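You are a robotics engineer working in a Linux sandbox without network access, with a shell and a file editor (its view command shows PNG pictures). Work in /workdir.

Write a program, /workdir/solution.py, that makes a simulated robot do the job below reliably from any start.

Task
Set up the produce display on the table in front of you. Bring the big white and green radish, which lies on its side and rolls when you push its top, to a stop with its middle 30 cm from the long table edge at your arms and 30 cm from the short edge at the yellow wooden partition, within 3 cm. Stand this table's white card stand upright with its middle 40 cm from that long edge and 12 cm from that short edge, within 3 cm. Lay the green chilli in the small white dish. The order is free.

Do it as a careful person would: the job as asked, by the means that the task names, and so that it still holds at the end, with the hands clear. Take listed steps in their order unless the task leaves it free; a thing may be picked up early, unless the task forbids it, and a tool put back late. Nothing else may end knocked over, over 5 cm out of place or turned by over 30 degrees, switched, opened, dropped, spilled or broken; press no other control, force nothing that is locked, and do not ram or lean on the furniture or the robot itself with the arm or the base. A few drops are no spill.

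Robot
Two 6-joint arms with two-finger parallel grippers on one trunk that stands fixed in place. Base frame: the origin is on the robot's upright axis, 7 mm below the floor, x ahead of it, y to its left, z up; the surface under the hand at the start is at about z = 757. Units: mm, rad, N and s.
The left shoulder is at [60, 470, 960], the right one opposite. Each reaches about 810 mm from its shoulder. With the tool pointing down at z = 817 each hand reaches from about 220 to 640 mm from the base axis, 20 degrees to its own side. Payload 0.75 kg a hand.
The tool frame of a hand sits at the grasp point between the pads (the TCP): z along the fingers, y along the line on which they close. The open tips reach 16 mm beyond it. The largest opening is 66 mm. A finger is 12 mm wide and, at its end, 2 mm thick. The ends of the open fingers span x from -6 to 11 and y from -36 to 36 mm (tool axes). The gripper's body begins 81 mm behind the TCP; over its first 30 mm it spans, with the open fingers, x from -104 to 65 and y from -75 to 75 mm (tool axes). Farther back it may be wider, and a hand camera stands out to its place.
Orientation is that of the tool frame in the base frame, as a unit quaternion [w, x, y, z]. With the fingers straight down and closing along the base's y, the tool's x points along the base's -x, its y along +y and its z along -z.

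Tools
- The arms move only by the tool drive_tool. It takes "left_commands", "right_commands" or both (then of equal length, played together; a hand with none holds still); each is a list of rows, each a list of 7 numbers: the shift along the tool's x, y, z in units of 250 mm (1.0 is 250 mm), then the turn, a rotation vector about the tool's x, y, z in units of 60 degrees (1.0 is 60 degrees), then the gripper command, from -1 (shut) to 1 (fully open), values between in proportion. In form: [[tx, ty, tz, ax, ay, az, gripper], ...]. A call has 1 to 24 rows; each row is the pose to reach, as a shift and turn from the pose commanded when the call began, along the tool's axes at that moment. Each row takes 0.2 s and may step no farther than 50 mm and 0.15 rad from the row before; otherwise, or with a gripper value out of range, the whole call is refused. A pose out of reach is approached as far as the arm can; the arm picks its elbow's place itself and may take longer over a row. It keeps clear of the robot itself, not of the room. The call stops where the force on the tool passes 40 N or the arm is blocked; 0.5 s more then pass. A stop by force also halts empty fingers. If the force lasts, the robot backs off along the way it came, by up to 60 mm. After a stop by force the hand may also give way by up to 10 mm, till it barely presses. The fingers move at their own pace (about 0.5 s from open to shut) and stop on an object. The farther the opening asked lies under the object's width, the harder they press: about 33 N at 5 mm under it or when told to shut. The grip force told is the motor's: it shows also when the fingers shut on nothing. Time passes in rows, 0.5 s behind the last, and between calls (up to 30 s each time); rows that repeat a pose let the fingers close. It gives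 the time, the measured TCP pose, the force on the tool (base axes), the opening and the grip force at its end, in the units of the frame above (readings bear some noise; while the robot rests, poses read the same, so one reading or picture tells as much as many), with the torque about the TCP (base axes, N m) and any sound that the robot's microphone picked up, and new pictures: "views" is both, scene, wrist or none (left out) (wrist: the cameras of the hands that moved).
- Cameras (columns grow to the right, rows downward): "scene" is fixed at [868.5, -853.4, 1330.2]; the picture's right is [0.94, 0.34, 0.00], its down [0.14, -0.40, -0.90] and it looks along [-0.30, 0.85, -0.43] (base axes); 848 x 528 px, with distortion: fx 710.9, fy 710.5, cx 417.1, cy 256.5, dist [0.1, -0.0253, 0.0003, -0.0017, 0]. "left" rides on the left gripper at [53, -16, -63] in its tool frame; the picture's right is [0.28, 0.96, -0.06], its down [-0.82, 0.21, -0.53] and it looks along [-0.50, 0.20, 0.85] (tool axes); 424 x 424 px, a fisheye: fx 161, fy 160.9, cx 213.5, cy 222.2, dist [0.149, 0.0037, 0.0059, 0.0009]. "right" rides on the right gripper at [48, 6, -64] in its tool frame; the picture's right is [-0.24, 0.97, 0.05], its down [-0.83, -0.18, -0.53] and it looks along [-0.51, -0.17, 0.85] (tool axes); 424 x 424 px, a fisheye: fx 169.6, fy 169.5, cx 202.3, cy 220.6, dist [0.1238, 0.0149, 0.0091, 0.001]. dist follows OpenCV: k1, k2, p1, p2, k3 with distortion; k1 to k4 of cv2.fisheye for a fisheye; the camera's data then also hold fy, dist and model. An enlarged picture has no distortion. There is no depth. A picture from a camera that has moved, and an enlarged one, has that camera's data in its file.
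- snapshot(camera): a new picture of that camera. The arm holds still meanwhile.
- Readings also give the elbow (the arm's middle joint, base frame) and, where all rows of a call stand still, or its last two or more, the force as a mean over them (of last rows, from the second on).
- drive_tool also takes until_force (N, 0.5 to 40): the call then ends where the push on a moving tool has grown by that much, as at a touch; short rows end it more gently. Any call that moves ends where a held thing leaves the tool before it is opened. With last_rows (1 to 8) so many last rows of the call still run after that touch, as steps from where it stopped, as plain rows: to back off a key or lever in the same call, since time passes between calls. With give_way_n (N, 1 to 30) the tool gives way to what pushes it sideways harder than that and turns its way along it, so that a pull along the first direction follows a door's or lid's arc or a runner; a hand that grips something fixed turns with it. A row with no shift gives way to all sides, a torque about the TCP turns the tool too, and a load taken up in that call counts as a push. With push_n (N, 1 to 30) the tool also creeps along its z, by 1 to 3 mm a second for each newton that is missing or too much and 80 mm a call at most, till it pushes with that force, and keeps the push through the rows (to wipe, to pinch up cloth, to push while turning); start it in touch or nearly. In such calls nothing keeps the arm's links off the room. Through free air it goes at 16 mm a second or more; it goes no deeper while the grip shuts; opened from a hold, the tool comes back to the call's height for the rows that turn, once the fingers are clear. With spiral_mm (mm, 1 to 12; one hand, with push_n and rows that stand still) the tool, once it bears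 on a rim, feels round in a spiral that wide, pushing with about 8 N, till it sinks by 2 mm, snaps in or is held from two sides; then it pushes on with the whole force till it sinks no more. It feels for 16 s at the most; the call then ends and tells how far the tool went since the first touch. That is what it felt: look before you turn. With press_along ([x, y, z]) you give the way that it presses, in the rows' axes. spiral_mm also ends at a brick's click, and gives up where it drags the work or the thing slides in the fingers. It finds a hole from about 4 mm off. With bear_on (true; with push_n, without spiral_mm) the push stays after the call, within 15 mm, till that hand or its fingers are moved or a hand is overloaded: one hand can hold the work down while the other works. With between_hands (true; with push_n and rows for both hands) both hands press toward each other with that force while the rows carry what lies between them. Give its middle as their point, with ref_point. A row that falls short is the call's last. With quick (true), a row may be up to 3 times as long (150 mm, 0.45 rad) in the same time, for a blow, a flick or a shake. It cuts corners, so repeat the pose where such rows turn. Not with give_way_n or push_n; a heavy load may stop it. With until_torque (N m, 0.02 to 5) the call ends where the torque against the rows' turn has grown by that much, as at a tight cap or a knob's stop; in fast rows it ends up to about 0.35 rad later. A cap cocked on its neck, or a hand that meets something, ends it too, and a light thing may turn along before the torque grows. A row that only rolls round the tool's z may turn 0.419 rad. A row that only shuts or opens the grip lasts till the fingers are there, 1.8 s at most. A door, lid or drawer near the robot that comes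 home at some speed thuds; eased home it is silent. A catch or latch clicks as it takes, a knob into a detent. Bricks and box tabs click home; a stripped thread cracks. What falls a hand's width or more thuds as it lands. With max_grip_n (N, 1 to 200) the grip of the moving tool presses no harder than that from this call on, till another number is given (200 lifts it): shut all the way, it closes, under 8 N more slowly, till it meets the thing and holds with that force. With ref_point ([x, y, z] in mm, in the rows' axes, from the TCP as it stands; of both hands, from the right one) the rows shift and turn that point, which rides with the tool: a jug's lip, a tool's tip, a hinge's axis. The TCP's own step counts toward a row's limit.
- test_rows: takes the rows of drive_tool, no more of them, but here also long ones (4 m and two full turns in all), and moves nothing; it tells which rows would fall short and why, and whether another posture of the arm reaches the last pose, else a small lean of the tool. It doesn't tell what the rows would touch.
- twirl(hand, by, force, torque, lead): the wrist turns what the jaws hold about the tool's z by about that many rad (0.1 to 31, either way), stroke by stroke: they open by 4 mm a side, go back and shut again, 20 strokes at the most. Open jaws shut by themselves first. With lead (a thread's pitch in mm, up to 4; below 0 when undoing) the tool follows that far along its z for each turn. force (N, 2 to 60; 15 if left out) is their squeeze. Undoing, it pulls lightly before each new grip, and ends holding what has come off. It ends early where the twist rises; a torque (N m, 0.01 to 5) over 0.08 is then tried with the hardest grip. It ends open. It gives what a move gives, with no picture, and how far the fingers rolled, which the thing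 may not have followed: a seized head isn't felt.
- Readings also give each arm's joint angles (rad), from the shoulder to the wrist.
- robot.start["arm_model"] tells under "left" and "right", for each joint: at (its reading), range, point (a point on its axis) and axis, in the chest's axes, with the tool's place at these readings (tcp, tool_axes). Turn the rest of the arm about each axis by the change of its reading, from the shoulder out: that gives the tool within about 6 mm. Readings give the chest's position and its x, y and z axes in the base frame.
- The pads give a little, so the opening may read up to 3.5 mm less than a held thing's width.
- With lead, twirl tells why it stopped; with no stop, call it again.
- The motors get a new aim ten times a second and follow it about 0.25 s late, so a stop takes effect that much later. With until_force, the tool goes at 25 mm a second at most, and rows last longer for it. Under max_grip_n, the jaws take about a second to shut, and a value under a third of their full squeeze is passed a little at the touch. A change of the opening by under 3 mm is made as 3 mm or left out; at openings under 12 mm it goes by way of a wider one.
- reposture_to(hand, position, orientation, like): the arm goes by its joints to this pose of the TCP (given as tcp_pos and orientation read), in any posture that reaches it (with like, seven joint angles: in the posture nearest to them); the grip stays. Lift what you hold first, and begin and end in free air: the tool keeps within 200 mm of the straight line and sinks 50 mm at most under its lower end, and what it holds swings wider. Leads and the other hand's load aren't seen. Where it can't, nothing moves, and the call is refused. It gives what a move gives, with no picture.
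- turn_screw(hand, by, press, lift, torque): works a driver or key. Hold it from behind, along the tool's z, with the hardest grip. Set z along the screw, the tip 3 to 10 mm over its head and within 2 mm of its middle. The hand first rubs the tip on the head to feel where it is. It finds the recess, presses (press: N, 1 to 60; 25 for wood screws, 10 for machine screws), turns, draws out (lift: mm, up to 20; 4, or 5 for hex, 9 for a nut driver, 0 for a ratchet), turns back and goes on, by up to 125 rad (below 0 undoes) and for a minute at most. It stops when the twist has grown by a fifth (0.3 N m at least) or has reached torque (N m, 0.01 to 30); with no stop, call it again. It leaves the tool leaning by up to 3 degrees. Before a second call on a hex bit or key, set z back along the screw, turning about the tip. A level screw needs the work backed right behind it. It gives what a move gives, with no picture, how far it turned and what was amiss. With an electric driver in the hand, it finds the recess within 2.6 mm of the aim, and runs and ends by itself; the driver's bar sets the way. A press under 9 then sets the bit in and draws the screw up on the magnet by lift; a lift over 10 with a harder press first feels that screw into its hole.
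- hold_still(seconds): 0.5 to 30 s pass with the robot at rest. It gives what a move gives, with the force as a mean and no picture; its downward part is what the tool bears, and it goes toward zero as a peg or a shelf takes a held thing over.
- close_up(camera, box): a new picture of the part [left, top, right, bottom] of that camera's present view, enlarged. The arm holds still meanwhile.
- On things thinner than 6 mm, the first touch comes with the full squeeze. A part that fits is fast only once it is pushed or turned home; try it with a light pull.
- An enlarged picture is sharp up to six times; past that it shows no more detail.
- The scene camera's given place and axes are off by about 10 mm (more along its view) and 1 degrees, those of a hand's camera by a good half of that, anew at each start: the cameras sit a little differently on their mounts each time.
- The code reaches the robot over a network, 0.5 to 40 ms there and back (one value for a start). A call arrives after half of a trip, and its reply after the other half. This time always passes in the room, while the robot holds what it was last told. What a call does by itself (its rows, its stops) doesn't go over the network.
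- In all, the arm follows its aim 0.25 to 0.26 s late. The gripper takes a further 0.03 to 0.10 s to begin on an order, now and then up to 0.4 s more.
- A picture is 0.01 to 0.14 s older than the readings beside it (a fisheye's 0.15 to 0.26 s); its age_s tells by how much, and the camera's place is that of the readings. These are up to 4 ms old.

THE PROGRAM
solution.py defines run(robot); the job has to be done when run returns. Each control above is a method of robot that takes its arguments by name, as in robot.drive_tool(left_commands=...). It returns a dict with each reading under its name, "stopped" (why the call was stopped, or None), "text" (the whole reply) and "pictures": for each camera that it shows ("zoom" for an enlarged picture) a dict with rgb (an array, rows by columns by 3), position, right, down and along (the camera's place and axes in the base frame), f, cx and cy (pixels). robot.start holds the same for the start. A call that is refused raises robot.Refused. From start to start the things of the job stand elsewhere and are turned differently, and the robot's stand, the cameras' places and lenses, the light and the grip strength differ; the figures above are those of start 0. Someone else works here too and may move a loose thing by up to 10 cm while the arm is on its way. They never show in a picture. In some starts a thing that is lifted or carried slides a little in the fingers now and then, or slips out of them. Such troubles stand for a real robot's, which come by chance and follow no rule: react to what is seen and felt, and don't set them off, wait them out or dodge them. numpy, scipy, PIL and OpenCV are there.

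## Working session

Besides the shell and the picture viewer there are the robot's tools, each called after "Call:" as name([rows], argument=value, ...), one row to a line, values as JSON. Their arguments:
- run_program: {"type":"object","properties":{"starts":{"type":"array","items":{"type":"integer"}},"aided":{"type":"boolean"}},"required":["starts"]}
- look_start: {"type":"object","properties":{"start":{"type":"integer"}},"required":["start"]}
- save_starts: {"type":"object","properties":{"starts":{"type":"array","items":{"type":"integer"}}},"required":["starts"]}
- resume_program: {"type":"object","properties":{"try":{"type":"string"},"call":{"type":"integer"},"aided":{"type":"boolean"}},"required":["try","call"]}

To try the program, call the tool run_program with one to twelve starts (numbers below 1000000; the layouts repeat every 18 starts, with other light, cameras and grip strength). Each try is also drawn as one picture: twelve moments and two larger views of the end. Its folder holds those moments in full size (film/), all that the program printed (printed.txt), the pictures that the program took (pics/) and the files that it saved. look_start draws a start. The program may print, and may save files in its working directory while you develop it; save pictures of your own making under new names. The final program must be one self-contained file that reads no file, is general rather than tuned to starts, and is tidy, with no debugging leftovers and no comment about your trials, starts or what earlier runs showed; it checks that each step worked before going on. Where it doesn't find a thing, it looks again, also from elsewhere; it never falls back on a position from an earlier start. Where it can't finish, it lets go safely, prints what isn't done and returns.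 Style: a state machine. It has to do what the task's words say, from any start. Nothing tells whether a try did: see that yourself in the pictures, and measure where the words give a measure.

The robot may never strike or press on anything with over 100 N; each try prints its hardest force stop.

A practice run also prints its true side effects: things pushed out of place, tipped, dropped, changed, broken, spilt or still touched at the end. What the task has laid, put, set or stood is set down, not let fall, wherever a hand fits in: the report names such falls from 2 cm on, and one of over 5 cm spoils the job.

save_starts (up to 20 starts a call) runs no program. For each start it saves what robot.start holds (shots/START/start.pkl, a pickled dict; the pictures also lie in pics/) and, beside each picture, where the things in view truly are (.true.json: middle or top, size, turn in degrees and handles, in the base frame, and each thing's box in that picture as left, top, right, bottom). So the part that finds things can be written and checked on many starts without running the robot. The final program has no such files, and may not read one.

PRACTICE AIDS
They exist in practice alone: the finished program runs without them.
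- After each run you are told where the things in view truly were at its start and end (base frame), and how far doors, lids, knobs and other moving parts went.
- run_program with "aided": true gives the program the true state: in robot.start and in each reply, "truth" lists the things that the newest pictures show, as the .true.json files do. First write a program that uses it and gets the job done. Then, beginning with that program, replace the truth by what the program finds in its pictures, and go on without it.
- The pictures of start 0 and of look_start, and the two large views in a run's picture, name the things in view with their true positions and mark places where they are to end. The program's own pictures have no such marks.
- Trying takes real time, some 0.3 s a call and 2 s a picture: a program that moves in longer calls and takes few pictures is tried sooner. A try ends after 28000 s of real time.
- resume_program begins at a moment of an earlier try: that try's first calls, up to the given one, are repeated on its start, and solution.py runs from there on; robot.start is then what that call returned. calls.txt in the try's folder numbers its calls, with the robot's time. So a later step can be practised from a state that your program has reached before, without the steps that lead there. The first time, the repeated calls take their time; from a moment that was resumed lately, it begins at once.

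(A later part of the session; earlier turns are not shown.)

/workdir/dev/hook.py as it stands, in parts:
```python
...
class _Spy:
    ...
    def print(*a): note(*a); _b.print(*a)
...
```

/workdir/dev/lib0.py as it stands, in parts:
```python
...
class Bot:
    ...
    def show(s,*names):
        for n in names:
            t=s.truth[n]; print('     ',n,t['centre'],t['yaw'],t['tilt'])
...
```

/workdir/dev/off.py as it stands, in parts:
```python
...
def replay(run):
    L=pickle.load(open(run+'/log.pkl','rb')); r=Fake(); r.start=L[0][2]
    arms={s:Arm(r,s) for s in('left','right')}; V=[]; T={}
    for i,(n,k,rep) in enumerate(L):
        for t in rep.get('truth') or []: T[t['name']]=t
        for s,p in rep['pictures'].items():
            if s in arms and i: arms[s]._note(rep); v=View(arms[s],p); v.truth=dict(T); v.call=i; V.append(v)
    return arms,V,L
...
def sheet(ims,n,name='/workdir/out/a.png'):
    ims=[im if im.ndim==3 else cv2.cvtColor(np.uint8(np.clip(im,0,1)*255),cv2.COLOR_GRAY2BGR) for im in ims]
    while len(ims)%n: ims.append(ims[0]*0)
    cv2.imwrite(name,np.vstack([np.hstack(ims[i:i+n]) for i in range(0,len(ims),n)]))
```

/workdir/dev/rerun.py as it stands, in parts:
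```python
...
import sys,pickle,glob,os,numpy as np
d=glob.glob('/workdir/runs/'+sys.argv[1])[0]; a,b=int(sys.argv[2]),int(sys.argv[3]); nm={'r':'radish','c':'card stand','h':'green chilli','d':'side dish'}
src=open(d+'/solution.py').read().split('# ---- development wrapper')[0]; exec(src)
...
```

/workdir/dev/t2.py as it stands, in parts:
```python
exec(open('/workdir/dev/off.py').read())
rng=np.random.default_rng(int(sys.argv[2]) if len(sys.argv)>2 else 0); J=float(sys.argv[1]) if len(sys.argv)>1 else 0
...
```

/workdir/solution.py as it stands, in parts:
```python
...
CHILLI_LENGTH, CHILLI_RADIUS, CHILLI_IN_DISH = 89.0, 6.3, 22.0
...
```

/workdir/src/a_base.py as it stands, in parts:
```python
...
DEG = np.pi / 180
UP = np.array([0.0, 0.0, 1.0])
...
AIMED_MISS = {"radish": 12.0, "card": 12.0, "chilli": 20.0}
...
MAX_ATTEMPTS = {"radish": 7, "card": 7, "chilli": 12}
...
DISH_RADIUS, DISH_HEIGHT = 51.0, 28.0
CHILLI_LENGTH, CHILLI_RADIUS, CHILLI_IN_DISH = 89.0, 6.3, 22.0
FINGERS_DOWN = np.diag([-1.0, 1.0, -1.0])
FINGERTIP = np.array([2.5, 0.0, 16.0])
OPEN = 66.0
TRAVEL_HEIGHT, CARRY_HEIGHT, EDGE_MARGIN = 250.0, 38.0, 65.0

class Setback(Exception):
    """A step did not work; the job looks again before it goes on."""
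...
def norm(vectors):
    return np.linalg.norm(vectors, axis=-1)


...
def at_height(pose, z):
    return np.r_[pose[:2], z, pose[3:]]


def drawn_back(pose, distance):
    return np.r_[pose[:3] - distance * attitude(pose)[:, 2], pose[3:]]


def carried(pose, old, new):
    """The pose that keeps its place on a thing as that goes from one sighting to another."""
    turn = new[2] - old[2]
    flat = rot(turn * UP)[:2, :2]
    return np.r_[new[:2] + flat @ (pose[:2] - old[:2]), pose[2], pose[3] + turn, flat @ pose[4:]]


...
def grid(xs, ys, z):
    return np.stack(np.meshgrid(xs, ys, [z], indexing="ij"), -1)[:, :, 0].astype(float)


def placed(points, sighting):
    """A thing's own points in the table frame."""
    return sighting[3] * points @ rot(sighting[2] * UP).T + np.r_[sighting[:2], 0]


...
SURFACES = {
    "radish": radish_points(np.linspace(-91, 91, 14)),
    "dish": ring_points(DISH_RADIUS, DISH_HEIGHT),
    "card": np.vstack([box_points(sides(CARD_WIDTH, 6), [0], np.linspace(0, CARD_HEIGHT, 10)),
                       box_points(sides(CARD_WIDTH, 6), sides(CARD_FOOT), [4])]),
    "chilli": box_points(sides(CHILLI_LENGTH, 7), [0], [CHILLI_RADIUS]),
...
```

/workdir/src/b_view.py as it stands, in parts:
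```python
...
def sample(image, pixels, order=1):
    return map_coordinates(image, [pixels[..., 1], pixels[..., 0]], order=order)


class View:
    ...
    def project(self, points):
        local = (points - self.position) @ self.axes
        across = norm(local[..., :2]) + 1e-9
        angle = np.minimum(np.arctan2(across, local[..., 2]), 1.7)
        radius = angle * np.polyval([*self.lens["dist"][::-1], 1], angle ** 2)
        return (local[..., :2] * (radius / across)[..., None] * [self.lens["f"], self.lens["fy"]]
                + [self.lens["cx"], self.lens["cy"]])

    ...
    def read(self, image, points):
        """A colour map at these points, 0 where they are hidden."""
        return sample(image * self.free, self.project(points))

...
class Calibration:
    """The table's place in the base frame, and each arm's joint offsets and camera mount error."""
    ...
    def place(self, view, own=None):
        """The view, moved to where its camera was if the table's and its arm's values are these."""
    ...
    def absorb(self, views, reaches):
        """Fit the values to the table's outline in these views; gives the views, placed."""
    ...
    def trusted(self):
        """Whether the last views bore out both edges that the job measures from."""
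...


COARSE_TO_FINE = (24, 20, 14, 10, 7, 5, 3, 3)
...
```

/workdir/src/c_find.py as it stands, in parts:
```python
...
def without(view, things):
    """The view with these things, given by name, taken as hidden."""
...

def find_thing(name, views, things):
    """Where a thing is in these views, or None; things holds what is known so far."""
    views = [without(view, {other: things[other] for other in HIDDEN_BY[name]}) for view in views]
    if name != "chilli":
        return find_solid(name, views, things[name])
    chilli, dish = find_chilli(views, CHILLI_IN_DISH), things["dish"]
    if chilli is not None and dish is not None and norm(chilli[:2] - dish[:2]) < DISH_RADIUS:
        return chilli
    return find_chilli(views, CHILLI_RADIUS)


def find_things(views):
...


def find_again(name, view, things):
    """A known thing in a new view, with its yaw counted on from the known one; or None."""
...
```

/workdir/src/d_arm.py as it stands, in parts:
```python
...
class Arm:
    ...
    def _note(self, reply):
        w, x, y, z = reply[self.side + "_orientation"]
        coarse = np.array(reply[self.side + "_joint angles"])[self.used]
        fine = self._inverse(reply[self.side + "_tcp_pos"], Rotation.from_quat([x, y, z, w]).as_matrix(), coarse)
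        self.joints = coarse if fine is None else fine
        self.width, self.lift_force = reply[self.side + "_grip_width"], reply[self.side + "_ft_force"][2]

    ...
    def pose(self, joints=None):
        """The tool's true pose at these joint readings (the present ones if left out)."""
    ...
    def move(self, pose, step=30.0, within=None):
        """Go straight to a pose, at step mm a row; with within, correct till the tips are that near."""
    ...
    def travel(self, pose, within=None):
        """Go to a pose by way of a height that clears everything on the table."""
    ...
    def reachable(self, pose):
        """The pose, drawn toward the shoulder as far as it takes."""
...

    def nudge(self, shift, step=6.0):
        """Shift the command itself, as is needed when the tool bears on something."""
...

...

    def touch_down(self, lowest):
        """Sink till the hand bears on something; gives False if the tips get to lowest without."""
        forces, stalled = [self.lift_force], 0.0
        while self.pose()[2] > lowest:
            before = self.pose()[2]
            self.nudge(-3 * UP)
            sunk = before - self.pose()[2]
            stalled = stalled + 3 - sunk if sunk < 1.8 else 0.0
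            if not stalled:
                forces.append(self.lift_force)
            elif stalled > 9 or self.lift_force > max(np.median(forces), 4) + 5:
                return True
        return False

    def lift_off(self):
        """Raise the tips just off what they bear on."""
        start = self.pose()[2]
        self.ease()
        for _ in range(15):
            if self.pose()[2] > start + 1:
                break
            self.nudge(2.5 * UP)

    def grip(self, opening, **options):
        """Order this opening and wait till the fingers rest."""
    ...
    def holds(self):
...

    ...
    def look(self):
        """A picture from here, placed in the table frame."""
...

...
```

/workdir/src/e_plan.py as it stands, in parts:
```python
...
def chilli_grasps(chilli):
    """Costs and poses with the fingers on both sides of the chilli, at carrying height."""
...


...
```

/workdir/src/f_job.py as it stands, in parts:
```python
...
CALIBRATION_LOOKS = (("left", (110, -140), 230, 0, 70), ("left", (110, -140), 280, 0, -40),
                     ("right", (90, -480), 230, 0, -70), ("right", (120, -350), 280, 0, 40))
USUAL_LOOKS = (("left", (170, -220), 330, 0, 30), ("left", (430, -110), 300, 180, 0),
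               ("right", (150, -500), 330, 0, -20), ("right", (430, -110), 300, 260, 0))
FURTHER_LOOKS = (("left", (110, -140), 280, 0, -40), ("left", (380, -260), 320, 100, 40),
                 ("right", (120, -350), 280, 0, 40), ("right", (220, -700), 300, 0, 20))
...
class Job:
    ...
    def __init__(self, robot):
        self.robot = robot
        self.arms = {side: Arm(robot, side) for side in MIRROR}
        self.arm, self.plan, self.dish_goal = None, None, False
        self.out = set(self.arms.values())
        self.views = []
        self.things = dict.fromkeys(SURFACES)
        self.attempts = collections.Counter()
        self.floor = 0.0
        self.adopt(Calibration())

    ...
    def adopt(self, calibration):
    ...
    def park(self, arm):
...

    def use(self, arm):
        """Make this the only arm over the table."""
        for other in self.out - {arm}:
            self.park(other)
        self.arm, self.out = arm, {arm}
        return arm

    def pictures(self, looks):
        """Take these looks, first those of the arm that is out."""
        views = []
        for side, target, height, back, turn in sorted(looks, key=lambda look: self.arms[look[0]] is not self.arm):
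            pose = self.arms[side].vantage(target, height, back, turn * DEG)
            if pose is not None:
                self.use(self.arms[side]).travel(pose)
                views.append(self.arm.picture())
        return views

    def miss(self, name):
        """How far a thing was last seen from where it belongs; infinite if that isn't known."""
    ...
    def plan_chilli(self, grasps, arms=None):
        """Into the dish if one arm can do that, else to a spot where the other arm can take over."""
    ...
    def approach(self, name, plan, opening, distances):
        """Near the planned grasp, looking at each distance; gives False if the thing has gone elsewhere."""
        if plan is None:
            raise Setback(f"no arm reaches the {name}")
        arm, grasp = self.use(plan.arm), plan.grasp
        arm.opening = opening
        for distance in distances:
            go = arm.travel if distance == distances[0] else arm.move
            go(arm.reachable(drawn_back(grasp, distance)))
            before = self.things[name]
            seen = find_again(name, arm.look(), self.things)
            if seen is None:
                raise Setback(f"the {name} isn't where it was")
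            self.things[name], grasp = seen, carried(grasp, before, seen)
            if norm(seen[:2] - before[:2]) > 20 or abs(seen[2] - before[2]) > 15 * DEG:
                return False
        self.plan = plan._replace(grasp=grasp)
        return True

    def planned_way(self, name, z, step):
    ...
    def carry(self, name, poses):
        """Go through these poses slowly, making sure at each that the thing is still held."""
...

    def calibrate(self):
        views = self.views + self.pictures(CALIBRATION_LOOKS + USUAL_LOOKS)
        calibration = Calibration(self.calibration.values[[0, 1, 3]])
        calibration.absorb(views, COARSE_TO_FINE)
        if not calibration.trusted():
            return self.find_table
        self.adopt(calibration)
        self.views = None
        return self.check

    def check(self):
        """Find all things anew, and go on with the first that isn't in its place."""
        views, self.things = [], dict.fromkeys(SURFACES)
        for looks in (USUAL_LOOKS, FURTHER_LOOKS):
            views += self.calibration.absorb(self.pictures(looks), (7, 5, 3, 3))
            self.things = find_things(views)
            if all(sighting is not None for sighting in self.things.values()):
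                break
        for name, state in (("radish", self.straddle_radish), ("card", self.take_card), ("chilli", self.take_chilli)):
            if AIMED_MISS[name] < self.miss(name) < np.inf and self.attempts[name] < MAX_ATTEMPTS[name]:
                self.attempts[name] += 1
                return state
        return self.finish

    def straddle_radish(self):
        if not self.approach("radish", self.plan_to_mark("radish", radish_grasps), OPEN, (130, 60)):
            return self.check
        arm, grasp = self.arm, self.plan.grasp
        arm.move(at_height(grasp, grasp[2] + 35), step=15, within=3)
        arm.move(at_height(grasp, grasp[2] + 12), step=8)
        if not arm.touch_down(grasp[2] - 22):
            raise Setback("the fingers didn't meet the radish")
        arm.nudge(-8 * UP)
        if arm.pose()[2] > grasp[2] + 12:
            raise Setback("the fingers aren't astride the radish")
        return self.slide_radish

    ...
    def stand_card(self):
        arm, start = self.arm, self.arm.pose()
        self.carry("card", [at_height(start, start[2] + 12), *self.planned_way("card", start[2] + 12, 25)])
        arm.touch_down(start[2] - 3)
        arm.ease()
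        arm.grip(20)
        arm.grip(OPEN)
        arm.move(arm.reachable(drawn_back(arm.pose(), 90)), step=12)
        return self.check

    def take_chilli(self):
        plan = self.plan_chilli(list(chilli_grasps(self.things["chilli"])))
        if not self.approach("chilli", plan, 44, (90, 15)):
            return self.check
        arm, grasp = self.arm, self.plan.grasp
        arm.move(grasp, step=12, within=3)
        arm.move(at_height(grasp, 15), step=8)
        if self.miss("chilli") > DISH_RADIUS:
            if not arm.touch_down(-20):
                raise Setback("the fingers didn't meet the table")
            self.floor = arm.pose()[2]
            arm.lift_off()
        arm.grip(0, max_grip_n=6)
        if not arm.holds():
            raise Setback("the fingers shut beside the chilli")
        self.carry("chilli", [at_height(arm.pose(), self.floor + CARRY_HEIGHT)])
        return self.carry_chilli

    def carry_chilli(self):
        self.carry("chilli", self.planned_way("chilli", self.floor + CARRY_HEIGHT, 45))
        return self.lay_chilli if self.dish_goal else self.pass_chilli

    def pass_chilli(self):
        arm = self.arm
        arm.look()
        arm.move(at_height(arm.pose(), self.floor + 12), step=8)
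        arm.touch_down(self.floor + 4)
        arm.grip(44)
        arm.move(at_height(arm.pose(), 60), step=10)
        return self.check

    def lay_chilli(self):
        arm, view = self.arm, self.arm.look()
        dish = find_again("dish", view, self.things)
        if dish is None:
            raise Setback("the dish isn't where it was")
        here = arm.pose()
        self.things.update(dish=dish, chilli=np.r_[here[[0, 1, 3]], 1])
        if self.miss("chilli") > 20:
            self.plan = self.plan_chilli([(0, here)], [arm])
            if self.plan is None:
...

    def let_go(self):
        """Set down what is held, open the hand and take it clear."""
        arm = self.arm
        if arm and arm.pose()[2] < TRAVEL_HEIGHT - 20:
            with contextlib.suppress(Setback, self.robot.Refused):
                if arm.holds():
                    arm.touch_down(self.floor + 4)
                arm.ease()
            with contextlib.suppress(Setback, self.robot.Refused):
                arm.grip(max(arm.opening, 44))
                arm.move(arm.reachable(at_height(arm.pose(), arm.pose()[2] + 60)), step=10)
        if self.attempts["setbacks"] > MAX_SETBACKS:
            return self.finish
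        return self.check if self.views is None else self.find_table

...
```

View /workdir/out/a.png

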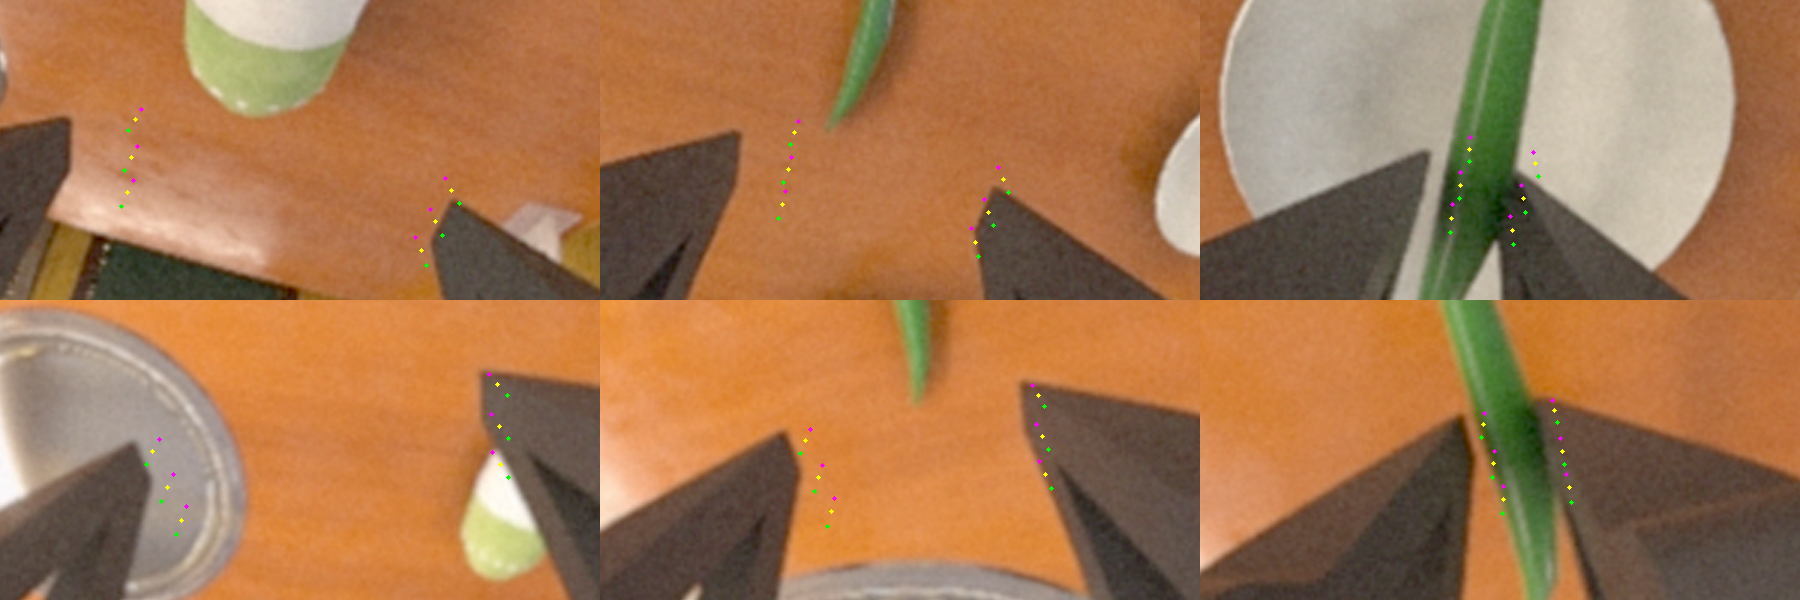

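```bash
cd /workdir && python3 - <<'E'
p='/workdir/src/f_job.py'; s=open(p).read()
def rep(a,b):
    global s
    assert s.count(a)==1,(s.count(a),a); s=s.replace(a,b)
def block(a,b,new):
    global s
    i=s.index(a); j=s.index(b,i); s=s[:i]+new+s[j:]
rep('''                self.use(self.arms[side]).travel(pose)
''','''                self.use(self.arms[side], OPEN).travel(pose)
''')
block('    def use(self','    def pictures','''    def use(self, arm, opening):
        """Make this the only arm over the table, with its fingers opening so far as it moves."""
        for other in self.out - {arm}:
            self.park(other)
        self.arm, self.out, arm.opening = arm, {arm}, opening
        return arm

''')
block('        arm, grasp = self.use(plan.arm), plan.grasp','        self.plan = plan._replace','''        arm, known = self.use(plan.arm, opening), self.things[name]
        grasp = plan.grasp
        for distance in distances:
            go = arm.travel if distance == distances[0] else arm.move
            go(arm.reachable(drawn_back(grasp, distance)))
            seen = find_again(name, arm.look(), self.things)
            if seen is None or norm(seen[:2] - known[:2]) > 20 or abs(seen[2] - known[2]) > 15 * DEG:
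                print(f"The {name} isn't where it was; looking again.")
                return False
            grasp = carried(plan.grasp, known, seen)
''')
block('    def calibrate','    def straddle_radish','''    def calibrate(self):
        views = self.views + self.pictures(CALIBRATION_LOOKS + USUAL_LOOKS)
        calibration = Calibration(self.calibration.values[[0, 1, 3]])
        views = calibration.absorb(views, COARSE_TO_FINE)
        if not calibration.trusted():
            return self.find_table
        self.adopt(calibration)
        self.views = None
        return self.check

    def check(self):
        """Find all things anew, and go on with the first that isn't in its place."""
        views, self.things = [], dict.fromkeys(SURFACES)
        for looks in (USUAL_LOOKS, FURTHER_LOOKS):
            views += self.calibration.absorb(self.pictures(looks), (7, 5, 3, 3))
            self.things = find_things(views)
            if all(sighting is not None for sighting in self.things.values()):
                break
        for name, state in (("radish", self.straddle_radish), ("card", self.take_card), ("chilli", self.take_chilli)):
            if AIMED_MISS[name] < self.miss(name) < np.inf and self.attempts[name] < MAX_ATTEMPTS[name]:
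                self.attempts[name] += 1
                return state
        return self.finish

''')
rep('''        arm.move(at_height(grasp, grasp[2] + 12), step=8)
        if not arm.touch_down(grasp[2] - 22):''','''        if not arm.touch_down(at_height(grasp, grasp[2] + 12), grasp[2] - 35):''')
rep('grasp[2] + 12:\n','grasp[2] + 14:\n')
rep('''        self.carry("card", [at_height(start, start[2] + 12), *self.planned_way("card", start[2] + 12, 25)])
        arm.touch_down(start[2] - 3)
''','''        way = self.planned_way("card", start[2] + 13, 25)
        self.carry("card", [at_height(start, start[2] + 13), *way])
        arm.touch_down(at_height(way[-1], start[2] + 3), start[2] - 4)
''')
block('    def take_chilli','    def let_go','''    def take_chilli(self):
        plan = self.plan_chilli(list(chilli_grasps(self.things["chilli"])))
        if not self.approach("chilli", plan, 44, (90, 15)):
            return self.check
        arm, grasp = self.arm, self.plan.grasp
        arm.move(grasp, step=12, within=3)
        if self.miss("chilli") < DISH_RADIUS:
            arm.move(at_height(grasp, CHILLI_IN_DISH - 6), step=6)
            self.grip_depth = CHILLI_IN_DISH + 3 - arm.pose()[2]
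        elif arm.touch_down(at_height(grasp, 14), -20):
            arm.lift_off()
            self.grip_depth = CHILLI_RADIUS - arm.pose()[2]
        else:
            raise Setback("the fingers didn't meet the table")
        arm.grip(0, max_grip_n=6)
        if not arm.holds():
            raise Setback("the fingers shut beside the chilli")
        self.carry("chilli", [at_height(arm.pose(), CARRY_HEIGHT - self.grip_depth)])
        return self.carry_chilli

    def carry_chilli(self):
        self.carry("chilli", self.planned_way("chilli", CARRY_HEIGHT - self.grip_depth, 45))
        return self.lay_chilli if self.dish_goal else self.pass_chilli

    def pass_chilli(self):
        arm, resting = self.arm, CHILLI_RADIUS - self.grip_depth
        arm.touch_down(at_height(arm.pose(), resting + 8), resting)
        arm.grip(44)
        arm.move(at_height(arm.pose(), 60), step=10)
        return self.check

    def lay_chilli(self):
        """Sink in stages, each time bringing the chilli's middle over the dish's."""
        arm = self.arm
        for height in (DISH_HEIGHT + 5, CHILLI_IN_DISH + 5, CHILLI_IN_DISH):
            view, here = arm.look(), arm.pose()
            dish, chilli = find_again("dish", view, self.things), held_chilli(view, here, here[2] + self.grip_depth)
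            if dish is None:
                raise Setback("the dish isn't where it was")
            self.things.update(dish=dish, chilli=chilli)
            if self.miss("chilli") > 25 and height > DISH_HEIGHT:
                self.plan = self.plan_chilli([(0, here)], [arm])
                if self.plan is None:
                    raise Setback("the dish is out of reach")
                return self.carry_chilli
            self.carry("chilli", [at_height(carried(here, chilli, np.r_[dish[:2], chilli[2]]), height - self.grip_depth)])
        arm.grip(34)
        arm.move(at_height(arm.pose(), 70), step=8)
        return self.check

''')
rep("arm.touch_down(self.floor + 4)","arm.touch_down(at_height(arm.pose(), arm.pose()[2] - 6), 0)")
rep("self.floor = 0.0","self.grip_depth = 0.0")
open(p,'w').write(s)

p='/workdir/src/d_arm.py'; s=open(p).read()
rep('''    def touch_down(self, lowest):
        """Sink till the hand bears on something; gives False if the tips get to lowest without."""
''','''    def touch_down(self, pose, lowest):
        """Go down to a pose and on till the hand bears on something; False if it gets to lowest without."""
        self.move(pose, step=8)
''')
rep('''        for _ in range(15):
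            if self.pose()[2] > start + 1:
                break
            self.nudge(2.5 * UP)''','''        for _ in range(20):
            if self.pose()[2] > start + 0.7:
                break
            self.nudge(1.5 * UP)''')
open(p,'w').write(s)

p='/workdir/src/a_base.py'; s=open(p).read()
rep("250.0, 38.0, 65.0","250.0, 42.0, 65.0")
rep("np.array([2.5, 0.0, 16.0])","np.array([0.0, 0.0, 16.0])")
open(p,'w').write(s)

p='/workdir/src/c_find.py'; s=open(p).read()
rep('''def find_thing(name''','''def held_chilli(view, pose, z):
    """Where the chilli is that the fingers hold at height z; between their tips if it doesn't show."""
    points = placed(grid(np.arange(-80, 80), np.arange(-25, 25), z), np.r_[pose[[0, 1, 3]], 1])
    green = sample(view.green, view.project(points)) > 0.5
    rows = np.flatnonzero(green.sum(1) >= 2)
    rows = max(np.split(rows, np.flatnonzero(np.diff(rows) > 8) + 1), key=len)
    if not 70 < len(rows) < 110:
        return np.r_[pose[[0, 1, 3]], 1]
    ends = [points[row][green[row]].mean(0) for row in rows[[0, -1]]]
    return np.r_[np.mean(ends, 0)[:2], pose[3], 1]


def find_thing(name''')
open(p,'w').write(s)
E
cat > /tmp/z.py <<'E'
exec(open('/workdir/dev/off.py').read())
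ims=[]
for run in sorted(glob.glob('/workdir/runs/'+sys.argv[1])):
  arms,V,L=replay(run)
  for v in V:
    if L[v.call][2][v.arm.side+'_grip_width']<20:
        P=grid(np.arange(80,-80,-.5),np.arange(-25,25,.5),12); px=v.project(P)
        ims.append(np.stack([sample(v.lens['rgb'][...,c],px) for c in (2,1,0)],-1)); g=sample(v.green,px); ims.append(g)
        r=np.flatnonzero((g>.5).sum(1)>=4); print(run[-8:],v.call,v.arm.side,len(r)/2,r[[0,-1]]/2-80)
sheet(ims,16)
E
python3 /tmp/z.py '010*'
```

```text
0_start0 138 right 82.5 [-48.  34.]
0_start0 189 left 102.0 [-54.   47.5]
0_start0 193 left 118.5 [-53.  65.]
0_start5 139 right 75.5 [-38.  37.]
0_start5 143 right 82.5 [-38.5  47.5]
0_start8 141 right 91.0 [-44.5  47. ]
0_start8 186 left 77.5 [-39.5  37.5]
0_start8 190 left 89.5 [-37.5  51.5]
```

View /workdir/out/a.png

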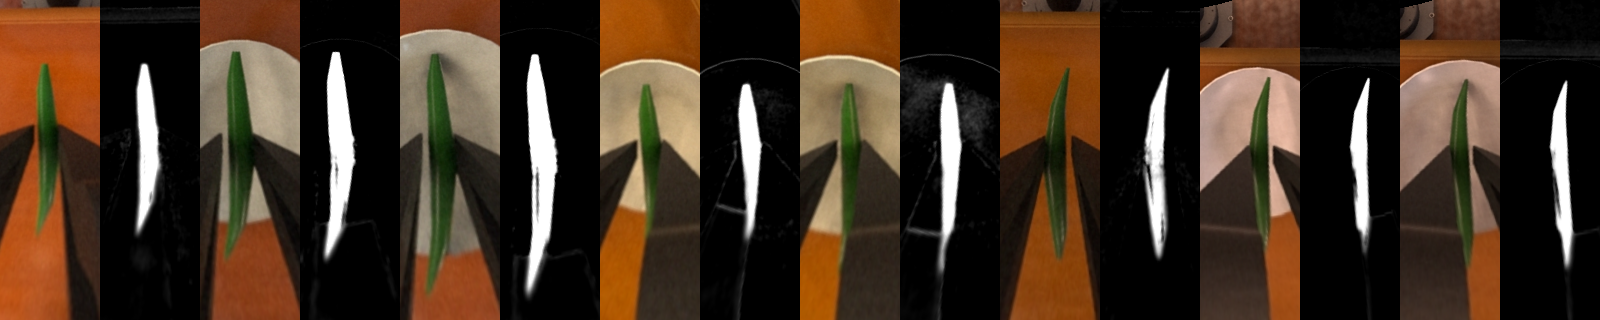

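```bash
cd /workdir && python3 - <<'E'
p='/workdir/src/c_find.py'; s=open(p).read()
i=s.index('def held_chilli'); j=s.index('def find_thing(')
s=s[:i]+'''def held_chilli(view, pose, z):
    """Where the chilli is that the fingers hold at height z, by its end under the camera; or None."""
    points = grid(np.arange(-80, 50), np.arange(-25, 25), z)
    in_hand = np.r_[pose[[0, 1, 3]], 1]
    green = sample(view.green, view.project(placed(points, in_hand))) > 0.5
    rows = np.flatnonzero(green.sum(1) >= 2)
    rows = max(np.split(rows, np.flatnonzero(np.diff(rows) > 3) + 1), key=len)
    if len(rows) < 20:
        return None
    end, body = points[rows[0]][green[rows[0]]].mean(0), points[rows][green[rows]].mean(0)
    middle = np.array([end[0] + CHILLI_LENGTH / 2, (end[1] + body[1]) / 2, z])
    return np.r_[placed(middle, in_hand)[:2], in_hand[2:]]


'''+s[j:]
open(p,'w').write(s)
p='/workdir/src/f_job.py'; s=open(p).read()
s=s.replace('''            if dish is None:
                raise Setback("the dish isn't where it was")''','''            if dish is None or chilli is None:
                raise Setback("the dish or the held chilli doesn't show")''')
open(p,'w').write(s)
E
cat src/*.py dev/hook.py > solution.py && python3 -c "import solution"
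```

```text
(no output)
```

Call:
run_program(starts=[1,2,3,4,6,7,9,10,11,13,16,17], aided=true)

```text
start 1: the program ran to its end; ended at 325 s after 202 calls; force stops 0; side effects: none; picture: runs/011_start1/film.png
truly, at the start (base frame, mm): radish middle [422.0, 65.0, 787.0], turned 7.0 degrees; table two inner end top [677.0, 111.0, 746.0], turned -177.0 degrees; card stand middle [687.0, 321.0, 839.0], turned 9.0 degrees; green chilli middle [417.0, -266.0, 752.0], turned 62.0 degrees; side dish middle [348.0, 199.0, 760.0], turned 151.0 degrees; laminated card middle [581.0, 680.0, 746.0], turned -2.0 degrees
truly, at the end (base frame, mm): radish middle [585.0, 77.0, 787.0], turned 6.0 degrees; table two inner end top [677.0, 111.0, 746.0], turned -177.0 degrees; card stand middle [680.0, 262.0, 839.0], turned 7.0 degrees; green chilli middle [338.0, 200.0, 772.0], turned -2.0 degrees; side dish middle [349.0, 199.0, 760.0], turned 151.0 degrees
Done: the radish is 2 mm from its place.
Done: the card is 4 mm from its place.
Done: the chilli is 17 mm from its place.

start 2: the program ran to its end; ended at 323 s after 210 calls; force stops 0; side effects: none; picture: runs/011_start2/film.png
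truly, at the start (base frame, mm): radish middle [399.0, 29.0, 793.0], turned -4.0 degrees; table two inner end top [595.0, 175.0, 752.0], turned -175.0 degrees; card stand middle [683.0, 330.0, 844.0], turned 2.0 degrees; green chilli middle [373.0, -209.0, 758.0], turned -62.0 degrees; side dish middle [319.0, 241.0, 765.0], turned -49.0 degrees
truly, at the end (base frame, mm): radish middle [502.0, 138.0, 793.0], turned -5.0 degrees; table two inner end top [595.0, 175.0, 752.0], turned -175.0 degrees; card stand middle [591.0, 324.0, 844.0], turned 2.0 degrees; green chilli middle [329.0, 240.0, 776.0], turned 0.0 degrees; side dish middle [319.0, 241.0, 765.0], turned -49.0 degrees
Done: the radish is 5 mm from its place.
Done: the card is 2 mm from its place.
Done: the chilli is 10 mm from its place.

start 3: the program ran to its end; ended at 270 s after 162 calls; force stops 0; side effects: none; picture: runs/011_start3/film.png
truly, at the start (base frame, mm): radish middle [421.0, -346.0, 801.0], turned -42.0 degrees; table two inner end top [577.0, -481.0, 758.0], turned 138.0 degrees; card stand middle [681.0, -413.0, 848.0], turned -36.0 degrees; green chilli middle [323.0, -584.0, 764.0], turned 80.0 degrees; side dish middle [481.0, -221.0, 772.0], turned -112.0 degrees
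truly, at the end (base frame, mm): radish middle [484.0, -441.0, 801.0], turned -42.0 degrees; table two inner end top [577.0, -481.0, 758.0], turned 138.0 degrees; card stand middle [685.0, -370.0, 848.0], turned -35.0 degrees; green chilli middle [481.0, -222.0, 789.0], turned 80.0 degrees; side dish middle [482.0, -222.0, 772.0], turned -112.0 degrees
Done: the radish is 3 mm from its place.
Done: the card is 4 mm from its place.
Done: the chilli is 6 mm from its place.

start 4: the program ran to its end; ended at 276 s after 179 calls; force stops 0; side effects: none; picture: runs/011_start4/film.png
truly, at the start (base frame, mm): radish middle [430.0, 4.0, 797.0], turned 1.0 degrees; table two inner end top [637.0, 64.0, 756.0], turned -179.0 degrees; card stand middle [644.0, 256.0, 849.0], turned 7.0 degrees; green chilli middle [310.0, -161.0, 763.0], turned 122.0 degrees; side dish middle [378.0, 214.0, 770.0], turned 63.0 degrees
truly, at the end (base frame, mm): radish middle [539.0, 31.0, 797.0], turned 0.0 degrees; table two inner end top [637.0, 64.0, 756.0], turned -179.0 degrees; card stand middle [644.0, 211.0, 849.0], turned 6.0 degrees; green chilli middle [381.0, 205.0, 781.0], turned 119.0 degrees; side dish middle [378.0, 214.0, 770.0], turned 63.0 degrees
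Done: the radish is 6 mm from its place.
Done: the card is 3 mm from its place.
Done: the chilli is 11 mm from its place.

start 6: the program ran to its end; ended at 328 s after 219 calls; force stops 0; side effects: none; picture: runs/011_start6/film.png
truly, at the start (base frame, mm): radish middle [425.0, -3.0, 794.0], turned 2.0 degrees; table two inner end top [653.0, 121.0, 748.0], turned -178.0 degrees; card stand middle [701.0, 298.0, 839.0], turned 8.0 degrees; green chilli middle [327.0, -220.0, 754.0], turned -148.0 degrees; side dish middle [321.0, 226.0, 762.0], turned 73.0 degrees
truly, at the end (base frame, mm): radish middle [555.0, 88.0, 794.0], turned 2.0 degrees; table two inner end top [653.0, 121.0, 748.0], turned -178.0 degrees; card stand middle [658.0, 270.0, 839.0], turned 6.0 degrees; green chilli middle [324.0, 224.0, 778.0], turned 179.0 degrees; side dish middle [321.0, 225.0, 762.0], turned 73.0 degrees
Done: the radish is 8 mm from its place.
Done: the card is 3 mm from its place.
Done: the chilli is 5 mm from its place.

start 7: the program ran to its end; ended at 396 s after 236 calls; force stops 0; side effects: none; picture: runs/011_start7/film.png
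truly, at the start (base frame, mm): radish middle [392.0, -77.0, 799.0], turned 10.0 degrees; table two inner end top [562.0, 87.0, 753.0], turned -176.0 degrees; card stand middle [669.0, 272.0, 846.0], turned 23.0 degrees; green chilli middle [329.0, -183.0, 759.0], turned 41.0 degrees; side dish middle [315.0, 227.0, 767.0], turned -56.0 degrees
truly, at the end (base frame, mm): radish middle [465.0, 45.0, 799.0], turned 14.0 degrees; table two inner end top [562.0, 87.0, 753.0], turned -176.0 degrees; card stand middle [562.0, 237.0, 846.0], turned 22.0 degrees; green chilli middle [325.0, 226.0, 778.0], turned -1.0 degrees; side dish middle [315.0, 227.0, 767.0], turned -56.0 degrees; laminated card middle [452.0, 653.0, 754.0], turned -1.0 degrees
Done: the radish is 10 mm from its place.
Done: the card is 3 mm from its place.
Done: the chilli is 7 mm from its place.

start 9: the program ran to its end; ended at 336 s after 219 calls; force stops 0; side effects: none; picture: runs/011_start9/film.png
truly, at the start (base frame, mm): radish middle [413.0, -21.0, 797.0], turned 14.0 degrees; table two inner end top [676.0, 139.0, 750.0], turned -175.0 degrees; card stand middle [628.0, 353.0, 839.0], turned 15.0 degrees; green chilli middle [402.0, -247.0, 756.0], turned 19.0 degrees; side dish middle [333.0, 205.0, 764.0], turned -62.0 degrees
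truly, at the end (base frame, mm): radish middle [585.0, 99.0, 797.0], turned 15.0 degrees; table two inner end top [676.0, 139.0, 750.0], turned -175.0 degrees; card stand middle [674.0, 285.0, 839.0], turned 14.0 degrees; green chilli middle [343.0, 204.0, 775.0], turned 1.0 degrees; side dish middle [333.0, 205.0, 764.0], turned -62.0 degrees
Done: the radish is 2 mm from its place.
Done: the card is 5 mm from its place.
Done: the chilli is 7 mm from its place.

start 10: the program ran to its end; ended at 312 s after 203 calls; force stops 0; side effects: none; picture: runs/011_start10/film.png
truly, at the start (base frame, mm): radish middle [452.0, 30.0, 787.0], turned 2.0 degrees; table two inner end top [622.0, 138.0, 745.0], turned -178.0 degrees; card stand middle [594.0, 320.0, 834.0], turned 8.0 degrees; green chilli middle [416.0, -162.0, 751.0], turned -46.0 degrees; side dish middle [313.0, 184.0, 759.0], turned -161.0 degrees; laminated card middle [533.0, 708.0, 745.0], turned -3.0 degrees
truly, at the end (base frame, mm): radish middle [528.0, 103.0, 787.0], turned 2.0 degrees; table two inner end top [622.0, 138.0, 745.0], turned -178.0 degrees; card stand middle [627.0, 286.0, 834.0], turned 7.0 degrees; green chilli middle [323.0, 183.0, 771.0], turned -1.0 degrees; side dish middle [312.0, 184.0, 759.0], turned -162.0 degrees
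Done: the radish is 3 mm from its place.
Done: the card is 3 mm from its place.
Done: the chilli is 11 mm from its place.

start 11: the program ran to its end; ended at 268 s after 166 calls; force stops 0; side effects: none; picture: runs/011_start11/film.png
truly, at the start (base frame, mm): radish middle [365.0, -58.0, 798.0], turned 7.0 degrees; table two inner end top [636.0, 75.0, 753.0], turned 177.0 degrees; card stand middle [698.0, 243.0, 842.0], turned 3.0 degrees; green chilli middle [484.0, -171.0, 759.0], turned 156.0 degrees; side dish middle [343.0, 124.0, 767.0], turned 136.0 degrees
truly, at the end (base frame, mm): radish middle [537.0, 49.0, 798.0], turned 8.0 degrees; table two inner end top [636.0, 75.0, 753.0], turned 177.0 degrees; card stand middle [651.0, 225.0, 842.0], turned 2.0 degrees; green chilli middle [341.0, 125.0, 784.0], turned 76.0 degrees; side dish middle [344.0, 127.0, 767.0], turned 133.0 degrees
Done: the radish is 4 mm from its place.
Done: the card is 1 mm from its place.
Done: the chilli is 10 mm from its place.

start 13: the program ran to its end; ended at 255 s after 154 calls; force stops 0; side effects: none; picture: runs/011_start13/film.png
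truly, at the start (base frame, mm): radish middle [364.0, 3.0, 799.0], turned -6.0 degrees; table two inner end top [599.0, -3.0, 756.0], turned 174.0 degrees; card stand middle [620.0, 104.0, 849.0], turned 0.0 degrees; green chilli middle [278.0, -143.0, 763.0], turned 115.0 degrees; side dish middle [323.0, 127.0, 771.0], turned 131.0 degrees
truly, at the end (base frame, mm): radish middle [504.0, -25.0, 799.0], turned -6.0 degrees; table two inner end top [599.0, -3.0, 756.0], turned 174.0 degrees; card stand middle [625.0, 146.0, 849.0], turned -1.0 degrees; green chilli middle [327.0, 120.0, 782.0], turned 112.0 degrees; side dish middle [322.0, 129.0, 771.0], turned 131.0 degrees
Done: the radish is 0 mm from its place.
Done: the card is 4 mm from its place.
Done: the chilli is 18 mm from its place.

start 16: the program ran to its end; ended at 271 s after 169 calls; force stops 0; side effects: none; picture: runs/011_start16/film.png
truly, at the start (base frame, mm): radish middle [383.0, -11.0, 789.0], turned 2.0 degrees; table two inner end top [640.0, 94.0, 746.0], turned 178.0 degrees; card stand middle [759.0, 297.0, 836.0], turned 17.0 degrees; green chilli middle [325.0, -255.0, 753.0], turned -87.0 degrees; side dish middle [346.0, 137.0, 760.0], turned -36.0 degrees
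truly, at the end (base frame, mm): radish middle [543.0, 66.0, 789.0], turned 2.0 degrees; table two inner end top [640.0, 94.0, 746.0], turned 178.0 degrees; card stand middle [655.0, 237.0, 836.0], turned 15.0 degrees; green chilli middle [350.0, 153.0, 771.0], turned -90.0 degrees; side dish middle [347.0, 143.0, 760.0], turned -36.0 degrees
Done: the radish is 4 mm from its place.
Done: the card is 6 mm from its place.
Done: the chilli is 15 mm from its place.

start 17: the program ran to its end; ended at 337 s after 221 calls; force stops 0; side effects: none; picture: runs/011_start17/film.png
truly, at the start (base frame, mm): radish middle [388.0, 203.0, 800.0], turned -19.0 degrees; table two inner end top [693.0, 167.0, 757.0], turned 173.0 degrees; card stand middle [747.0, 314.0, 847.0], turned -1.0 degrees; green chilli middle [399.0, -105.0, 763.0], turned 22.0 degrees; side dish middle [403.0, 397.0, 771.0], turned -98.0 degrees
truly, at the end (base frame, mm): radish middle [596.0, 148.0, 800.0], turned -20.0 degrees; table two inner end top [693.0, 167.0, 757.0], turned 173.0 degrees; card stand middle [720.0, 314.0, 847.0], turned -2.0 degrees; green chilli middle [411.0, 398.0, 782.0], turned -3.0 degrees; side dish middle [400.0, 397.0, 771.0], turned -96.0 degrees
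Done: the radish is 2 mm from its place.
Done: the card is 3 mm from its place.
Done: the chilli is 11 mm from its place.
```

```bash
cd /workdir; cat > dev/score.py <<'E'
import sys,glob,re,numpy as np
for d in sorted(glob.glob('/workdir/runs/'+sys.argv[1])):
    N=open(d+'/notes.txt').read().splitlines(); t=[l for l in N if ' true ' in l]
    t=eval(t[-1].split('true ')[1]); print(d[-8:],'r',np.array(t['radish'][:2])-[300,-300],'c',np.array(t[' stand'][:2])-[400,-120],'h',np.array(t['chilli'][:3])-[*t['e dish'][:2],0],t['chilli'][4],N[-1][:12])
E
python3 dev/score.py '011*'; for s in 3 7 11 13 16; do echo S$s; python3 dev/rerun.py 011_start$s 1 300 hd > /tmp/r$s.txt; grep -B7 -A1 "lay_chill/grip" /tmp/r$s.txt | grep -v look/ | cut -c1-150; done
cat > /tmp/z.py <<'E'
import cv2,glob,numpy as np,pickle
ims=[]
for s in (3,7,11,13,16,1):
    fs=sorted(glob.glob(f'/workdir/runs/011_start{s}/pics/*.png'))
    ims.append(np.vstack([cv2.resize(cv2.imread(f)[:280,40:400],None,fx=.8,fy=.8) for f in (fs[-5],fs[-4],fs[-2])]))
cv2.imwrite('/workdir/out/a.png',np.hstack(ims))
E
python3 /tmp/z.py; grep -A1 "> " runs/011_start7/notes.txt | cut -c1-170 | head -24
```

```text
1_start1 r [6 6] c [11  6] h [-11   2  26] 14 [202 325s] c
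_start10 r [5 3] c [10  3] h [11 -2 26] 14 [203 312s] c
_start11 r [2 4] c [7 6] h [-3 -3 31] 3 [166 268s] c
_start13 r [8 3] c [10  6] h [ 6 -8 26] 14 [154 255s] c
_start16 r [4 4] c [10 -2] h [ 3 10 25] 14 [169 271s] c
_start17 r [6 4] c [9 4] h [11  2 25] 14 [221 337s] c
1_start2 r [4 6] c [9 4] h [10 -2 24] 14 [210 323s] c
1_start3 r [4 2] c [ 6 10] h [-1 -1 31] 1 [162 270s] c
1_start4 r [1 4] c [10  2] h [ 2 -9 25] 14 [179 276s] c
1_start6 r [1 5] c [10  4] h [ 3 -2 30] 6 [219 328s] c
1_start7 r [0 0] c [10  5] h [10 -2 25] 14 [236 396s] c
1_start9 r [6 3] c [11  1] h [10 -2 25] 14 [219 336s] c
S3
141 move/_follow [ 150.2 -136.5   37.7] cmd [-1  2  1] Fz 1.8 w 13.3 err [-0.5  0.1 -0.4] h [ 153 -135   39] 0 d [ 155 -136   14] 0
143 move/_follow [ 152.2 -139.1   30.8] cmd [ 0 -2 -2] Fz 6.0 w 13.3 err [0.7 0.8 1.6] h [ 155 -137   32] 1 d [ 155 -136   14] 0
145 move/_follow [ 152.3 -138.5   28.3] cmd [-1 -3 -7] Fz 10.4 w 13.3 err [0.8 1.4 5.2] h [ 155 -137   31] 1 d [ 155 -137   14] 0
147 move/_follow [ 152.4 -138.2   21.6] cmd [ -1  -6 -11] Fz 12.3 w 13.4 err [0.1 2.4 3.5] h [ 155 -137   31] 1 d [ 156 -136   14] 0
148 lay_chill/grip [ 151.5 -141.5   13. ] cmd [ 0 -3 -2] Fz 4.9 w 34.4 h [ 155 -137   31] 1 d [ 156 -136   14] 0
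149 move/_follow [ 151.1 -145.7   58.3] cmd [ 2  6 20] Fz -8.2 w 34.4 err [ -0.4  -4.1 -11.7] h [ 155 -137   31] 1 d [ 156 -136   14] 0
S7
208 move/_follow [ 147.8 -115.8   42.5] cmd [ 1 -1  6] Fz -6.8 w 12.9 err [ 0.8 -1.   0.6] h [ 163 -110   41] 1 d [ 163 -108   14] 0
210 move/_follow [ 151.9 -113.4   35.8] cmd [-2  3 -6] Fz 5.9 w 12.9 err [-0.  -0.1  2.9] h [ 167 -108   34] 2 d [ 163 -108   14] 0
212 move/_follow [ 153.4 -114.5   29.1] cmd [-4  4 -8] Fz 8.9 w 12.9 err [ 1.9 -1.5  2.2] h [ 169 -110   28] 7 d [ 163 -108   14] 0
214 move/_follow [ 155.6 -114.9   25.9] cmd [ -8   6 -12] Fz 14.1 w 12.9 err [ 3.2 -1.7  4. ] h [ 171 -110   27] 10 d [ 163 -108   14] 0
215 lay_chill/grip [ 155.5 -115.    25.8] cmd [ -8   6 -12] Fz 0.6 w 33.8 h [ 173 -110   25] 14 d [ 163 -108   14] 0
216 move/_follow [ 154.7 -114.9   70.4] cmd [ 3 -5  9] Fz -10.1 w 33.8 err [-0.8  0.2  0.4] h [ 173 -110   25] 14 d [ 163 -108   14] 0
S11
146 move/_follow [ 100.5 -231.6   36.5] cmd [-1  1 -3] Fz 1.4 w 13.4 err [ 0.5  0.5 -0.1] h [ 107 -232   40] 1 d [ 105 -231   14] 0
148 move/_follow [  97.  -234.3   27.6] cmd [ 0  6 18] Fz -3.5 w 13.4 err [ 0.9 -0.8  0. ] h [ 103 -236   31] 3 d [ 105 -231   15] 1
150 move/_follow [  96.9 -230.3   27.5] cmd [-2  1 -9] Fz 5.7 w 13.4 err [0.5 1.9 5.9] h [ 103 -232   31] 3 d [ 106 -229   14] 0
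152 move/_follow [  97.  -228.7   22.1] cmd [ -4  -6 -22] Fz 10.7 w 13.6 err [-0.   1.4  5.5] h [ 103 -231   31] 3 d [ 106 -228   14] 0
153 lay_chill/grip [  96.9 -228.7   22. ] cmd [ -4  -6 -22] Fz 0.6 w 33.5 h [ 103 -231   31] 3 d [ 106 -228   14] 0
154 move/_follow [  96.8 -227.6   68.9] cmd [ 2  6 27] Fz -7.7 w 33.5 err [-0.1  1.1 -1.1] h [ 103 -231   31] 3 d [ 106 -228   14] 0
S13
135 move/_follow [  99.5 -163.4   38.9] cmd [1 2 7] Fz -6.4 w 13.9 err [ 0.  -0.6  2.4] h [ 107 -166   44] 3 d [ 112 -165   15] 0
137 move/_follow [ 106.3 -167.3   29.2] cmd [ 2  2 -3] Fz 6.2 w 13.9 err [-0.6  0.4  1.7] h [ 113 -169   35] 3 d [ 112 -165   15] 0
139 move/_follow [ 108.3 -167.5   23.7] cmd [ 0  3 -5] Fz 7.5 w 13.9 err [ 1.8 -0.2  2.3] h [ 115 -169   30] 8 d [ 112 -165   15] 0
141 move/_follow [ 109.2 -168.4   17.9] cmd [ -7   6 -10] Fz 7.6 w 13.9 err [ 1.9 -0.7  1.5] h [ 117 -171   27] 14 d [ 111 -163   15] 0
142 lay_chill/grip [ 107.2 -168.    15.2] cmd [-5  5 -7] Fz 3.3 w 33.8 h [ 117 -171   26] 14 d [ 111 -163   15] 0
143 move/_follow [ 105.7 -167.2   68.9] cmd [ 4 -2 11] Fz -10.4 w 33.8 err [-1.5  0.7 -1.1] h [ 117 -171   26] 14 d [ 111 -163   15] 0
S16
150 move/_follow [  97.7 -240.8   35.8] cmd [-1 -1 -3] Fz 2.2 w 13.2 err [-0.5  1.1 -2.6] h [ 102 -240   40] 0 d [ 105 -232   14] 0
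152 move/_follow [ 101.5 -231.3   30. ] cmd [-1  0 -4] Fz 2.3 w 13.2 err [ 0.3 -0.6  0.7] h [ 106 -231   34] 0 d [ 105 -232   14] 0
154 move/_follow [ 102.9 -228.2   26.5] cmd [-2 -2 -7] Fz 4.6 w 13.2 err [1.8 2.4 3.1] h [ 108 -228   31] 1 d [ 106 -228   14] 0
156 move/_follow [ 103.9 -225.6   26.1] cmd [ -4  -4 -13] Fz 8.9 w 13.2 err [1.9 2.  7.8] h [ 107 -225   30] 2 d [ 105 -226   14] 0
157 lay_chill/grip [ 102.9 -225.1   22.6] cmd [ -3  -4 -10] Fz 4.3 w 34.2 h [ 108 -222   30] 5 d [ 105 -226   14] 0
158 move/_follow [  97.5 -233.3   45.2] cmd [ 3  5 25] Fz -8.7 w 34.2 err [ -5.4  -8.2 -24.8] h [ 108 -216   25] 14 d [ 105 -226   14] 0
[26 53s] > check
[35 72s]     {'radish': [210, -420, 7, 114], 'dish': [152, -114, 16, 102], 'card': [509, -92, 19, 103], 'chilli': [137, -523, 39, 100]}
--
[35 72s] > straddle_radish
[52 94s]     {'radish': [210, -420, 7, 114], 'dish': [152, -114, 16, 102], 'card': [509, -92, 19, 103], 'chilli': [137, -523, 39, 100]}
--
[52 94s] > slide_radish
[64 110s]     {'radish': [210, -420, 7, 114], 'dish': [152, -114, 16, 102], 'card': [509, -92, 19, 103], 'chilli': [137, -523, 39, 100]}
--
[64 110s] > check
[74 130s]     {'radish': [290, -303, 10, 113], 'dish': [152, -114, 9, 102], 'card': [510, -92, 19, 103], 'chilli': [137, -523, 39, 100]}
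--
[74 130s] > take_card
[84 148s]     {'radish': [290, -303, 10, 113], 'dish': [152, -114, 9, 102], 'card': [510, -92, 19, 103], 'chilli': [137, -523, 39, 100]}
--
[84 148s] > stand_card
[99 166s]     {'radish': [290, -303, 10, 113], 'dish': [152, -114, 9, 102], 'card': [510, -92, 19, 103], 'chilli': [137, -523, 39, 100]}
--
[99 166s] > check
[118 203s]     {'radish': [290, -303, 11, 113], 'dish': [151, -114, 0, 102], 'card': [401, -117, 18, 102], 'chilli': [137, -523, 38, 100]}
--
[118 203s] > take_chilli
[141 237s]     {'radish': [290, -303, 11, 113], 'dish': [151, -114, 0, 102], 'card': [401, -117, 18, 102], 'chilli': [137, -523, 38, 100]}
--
```

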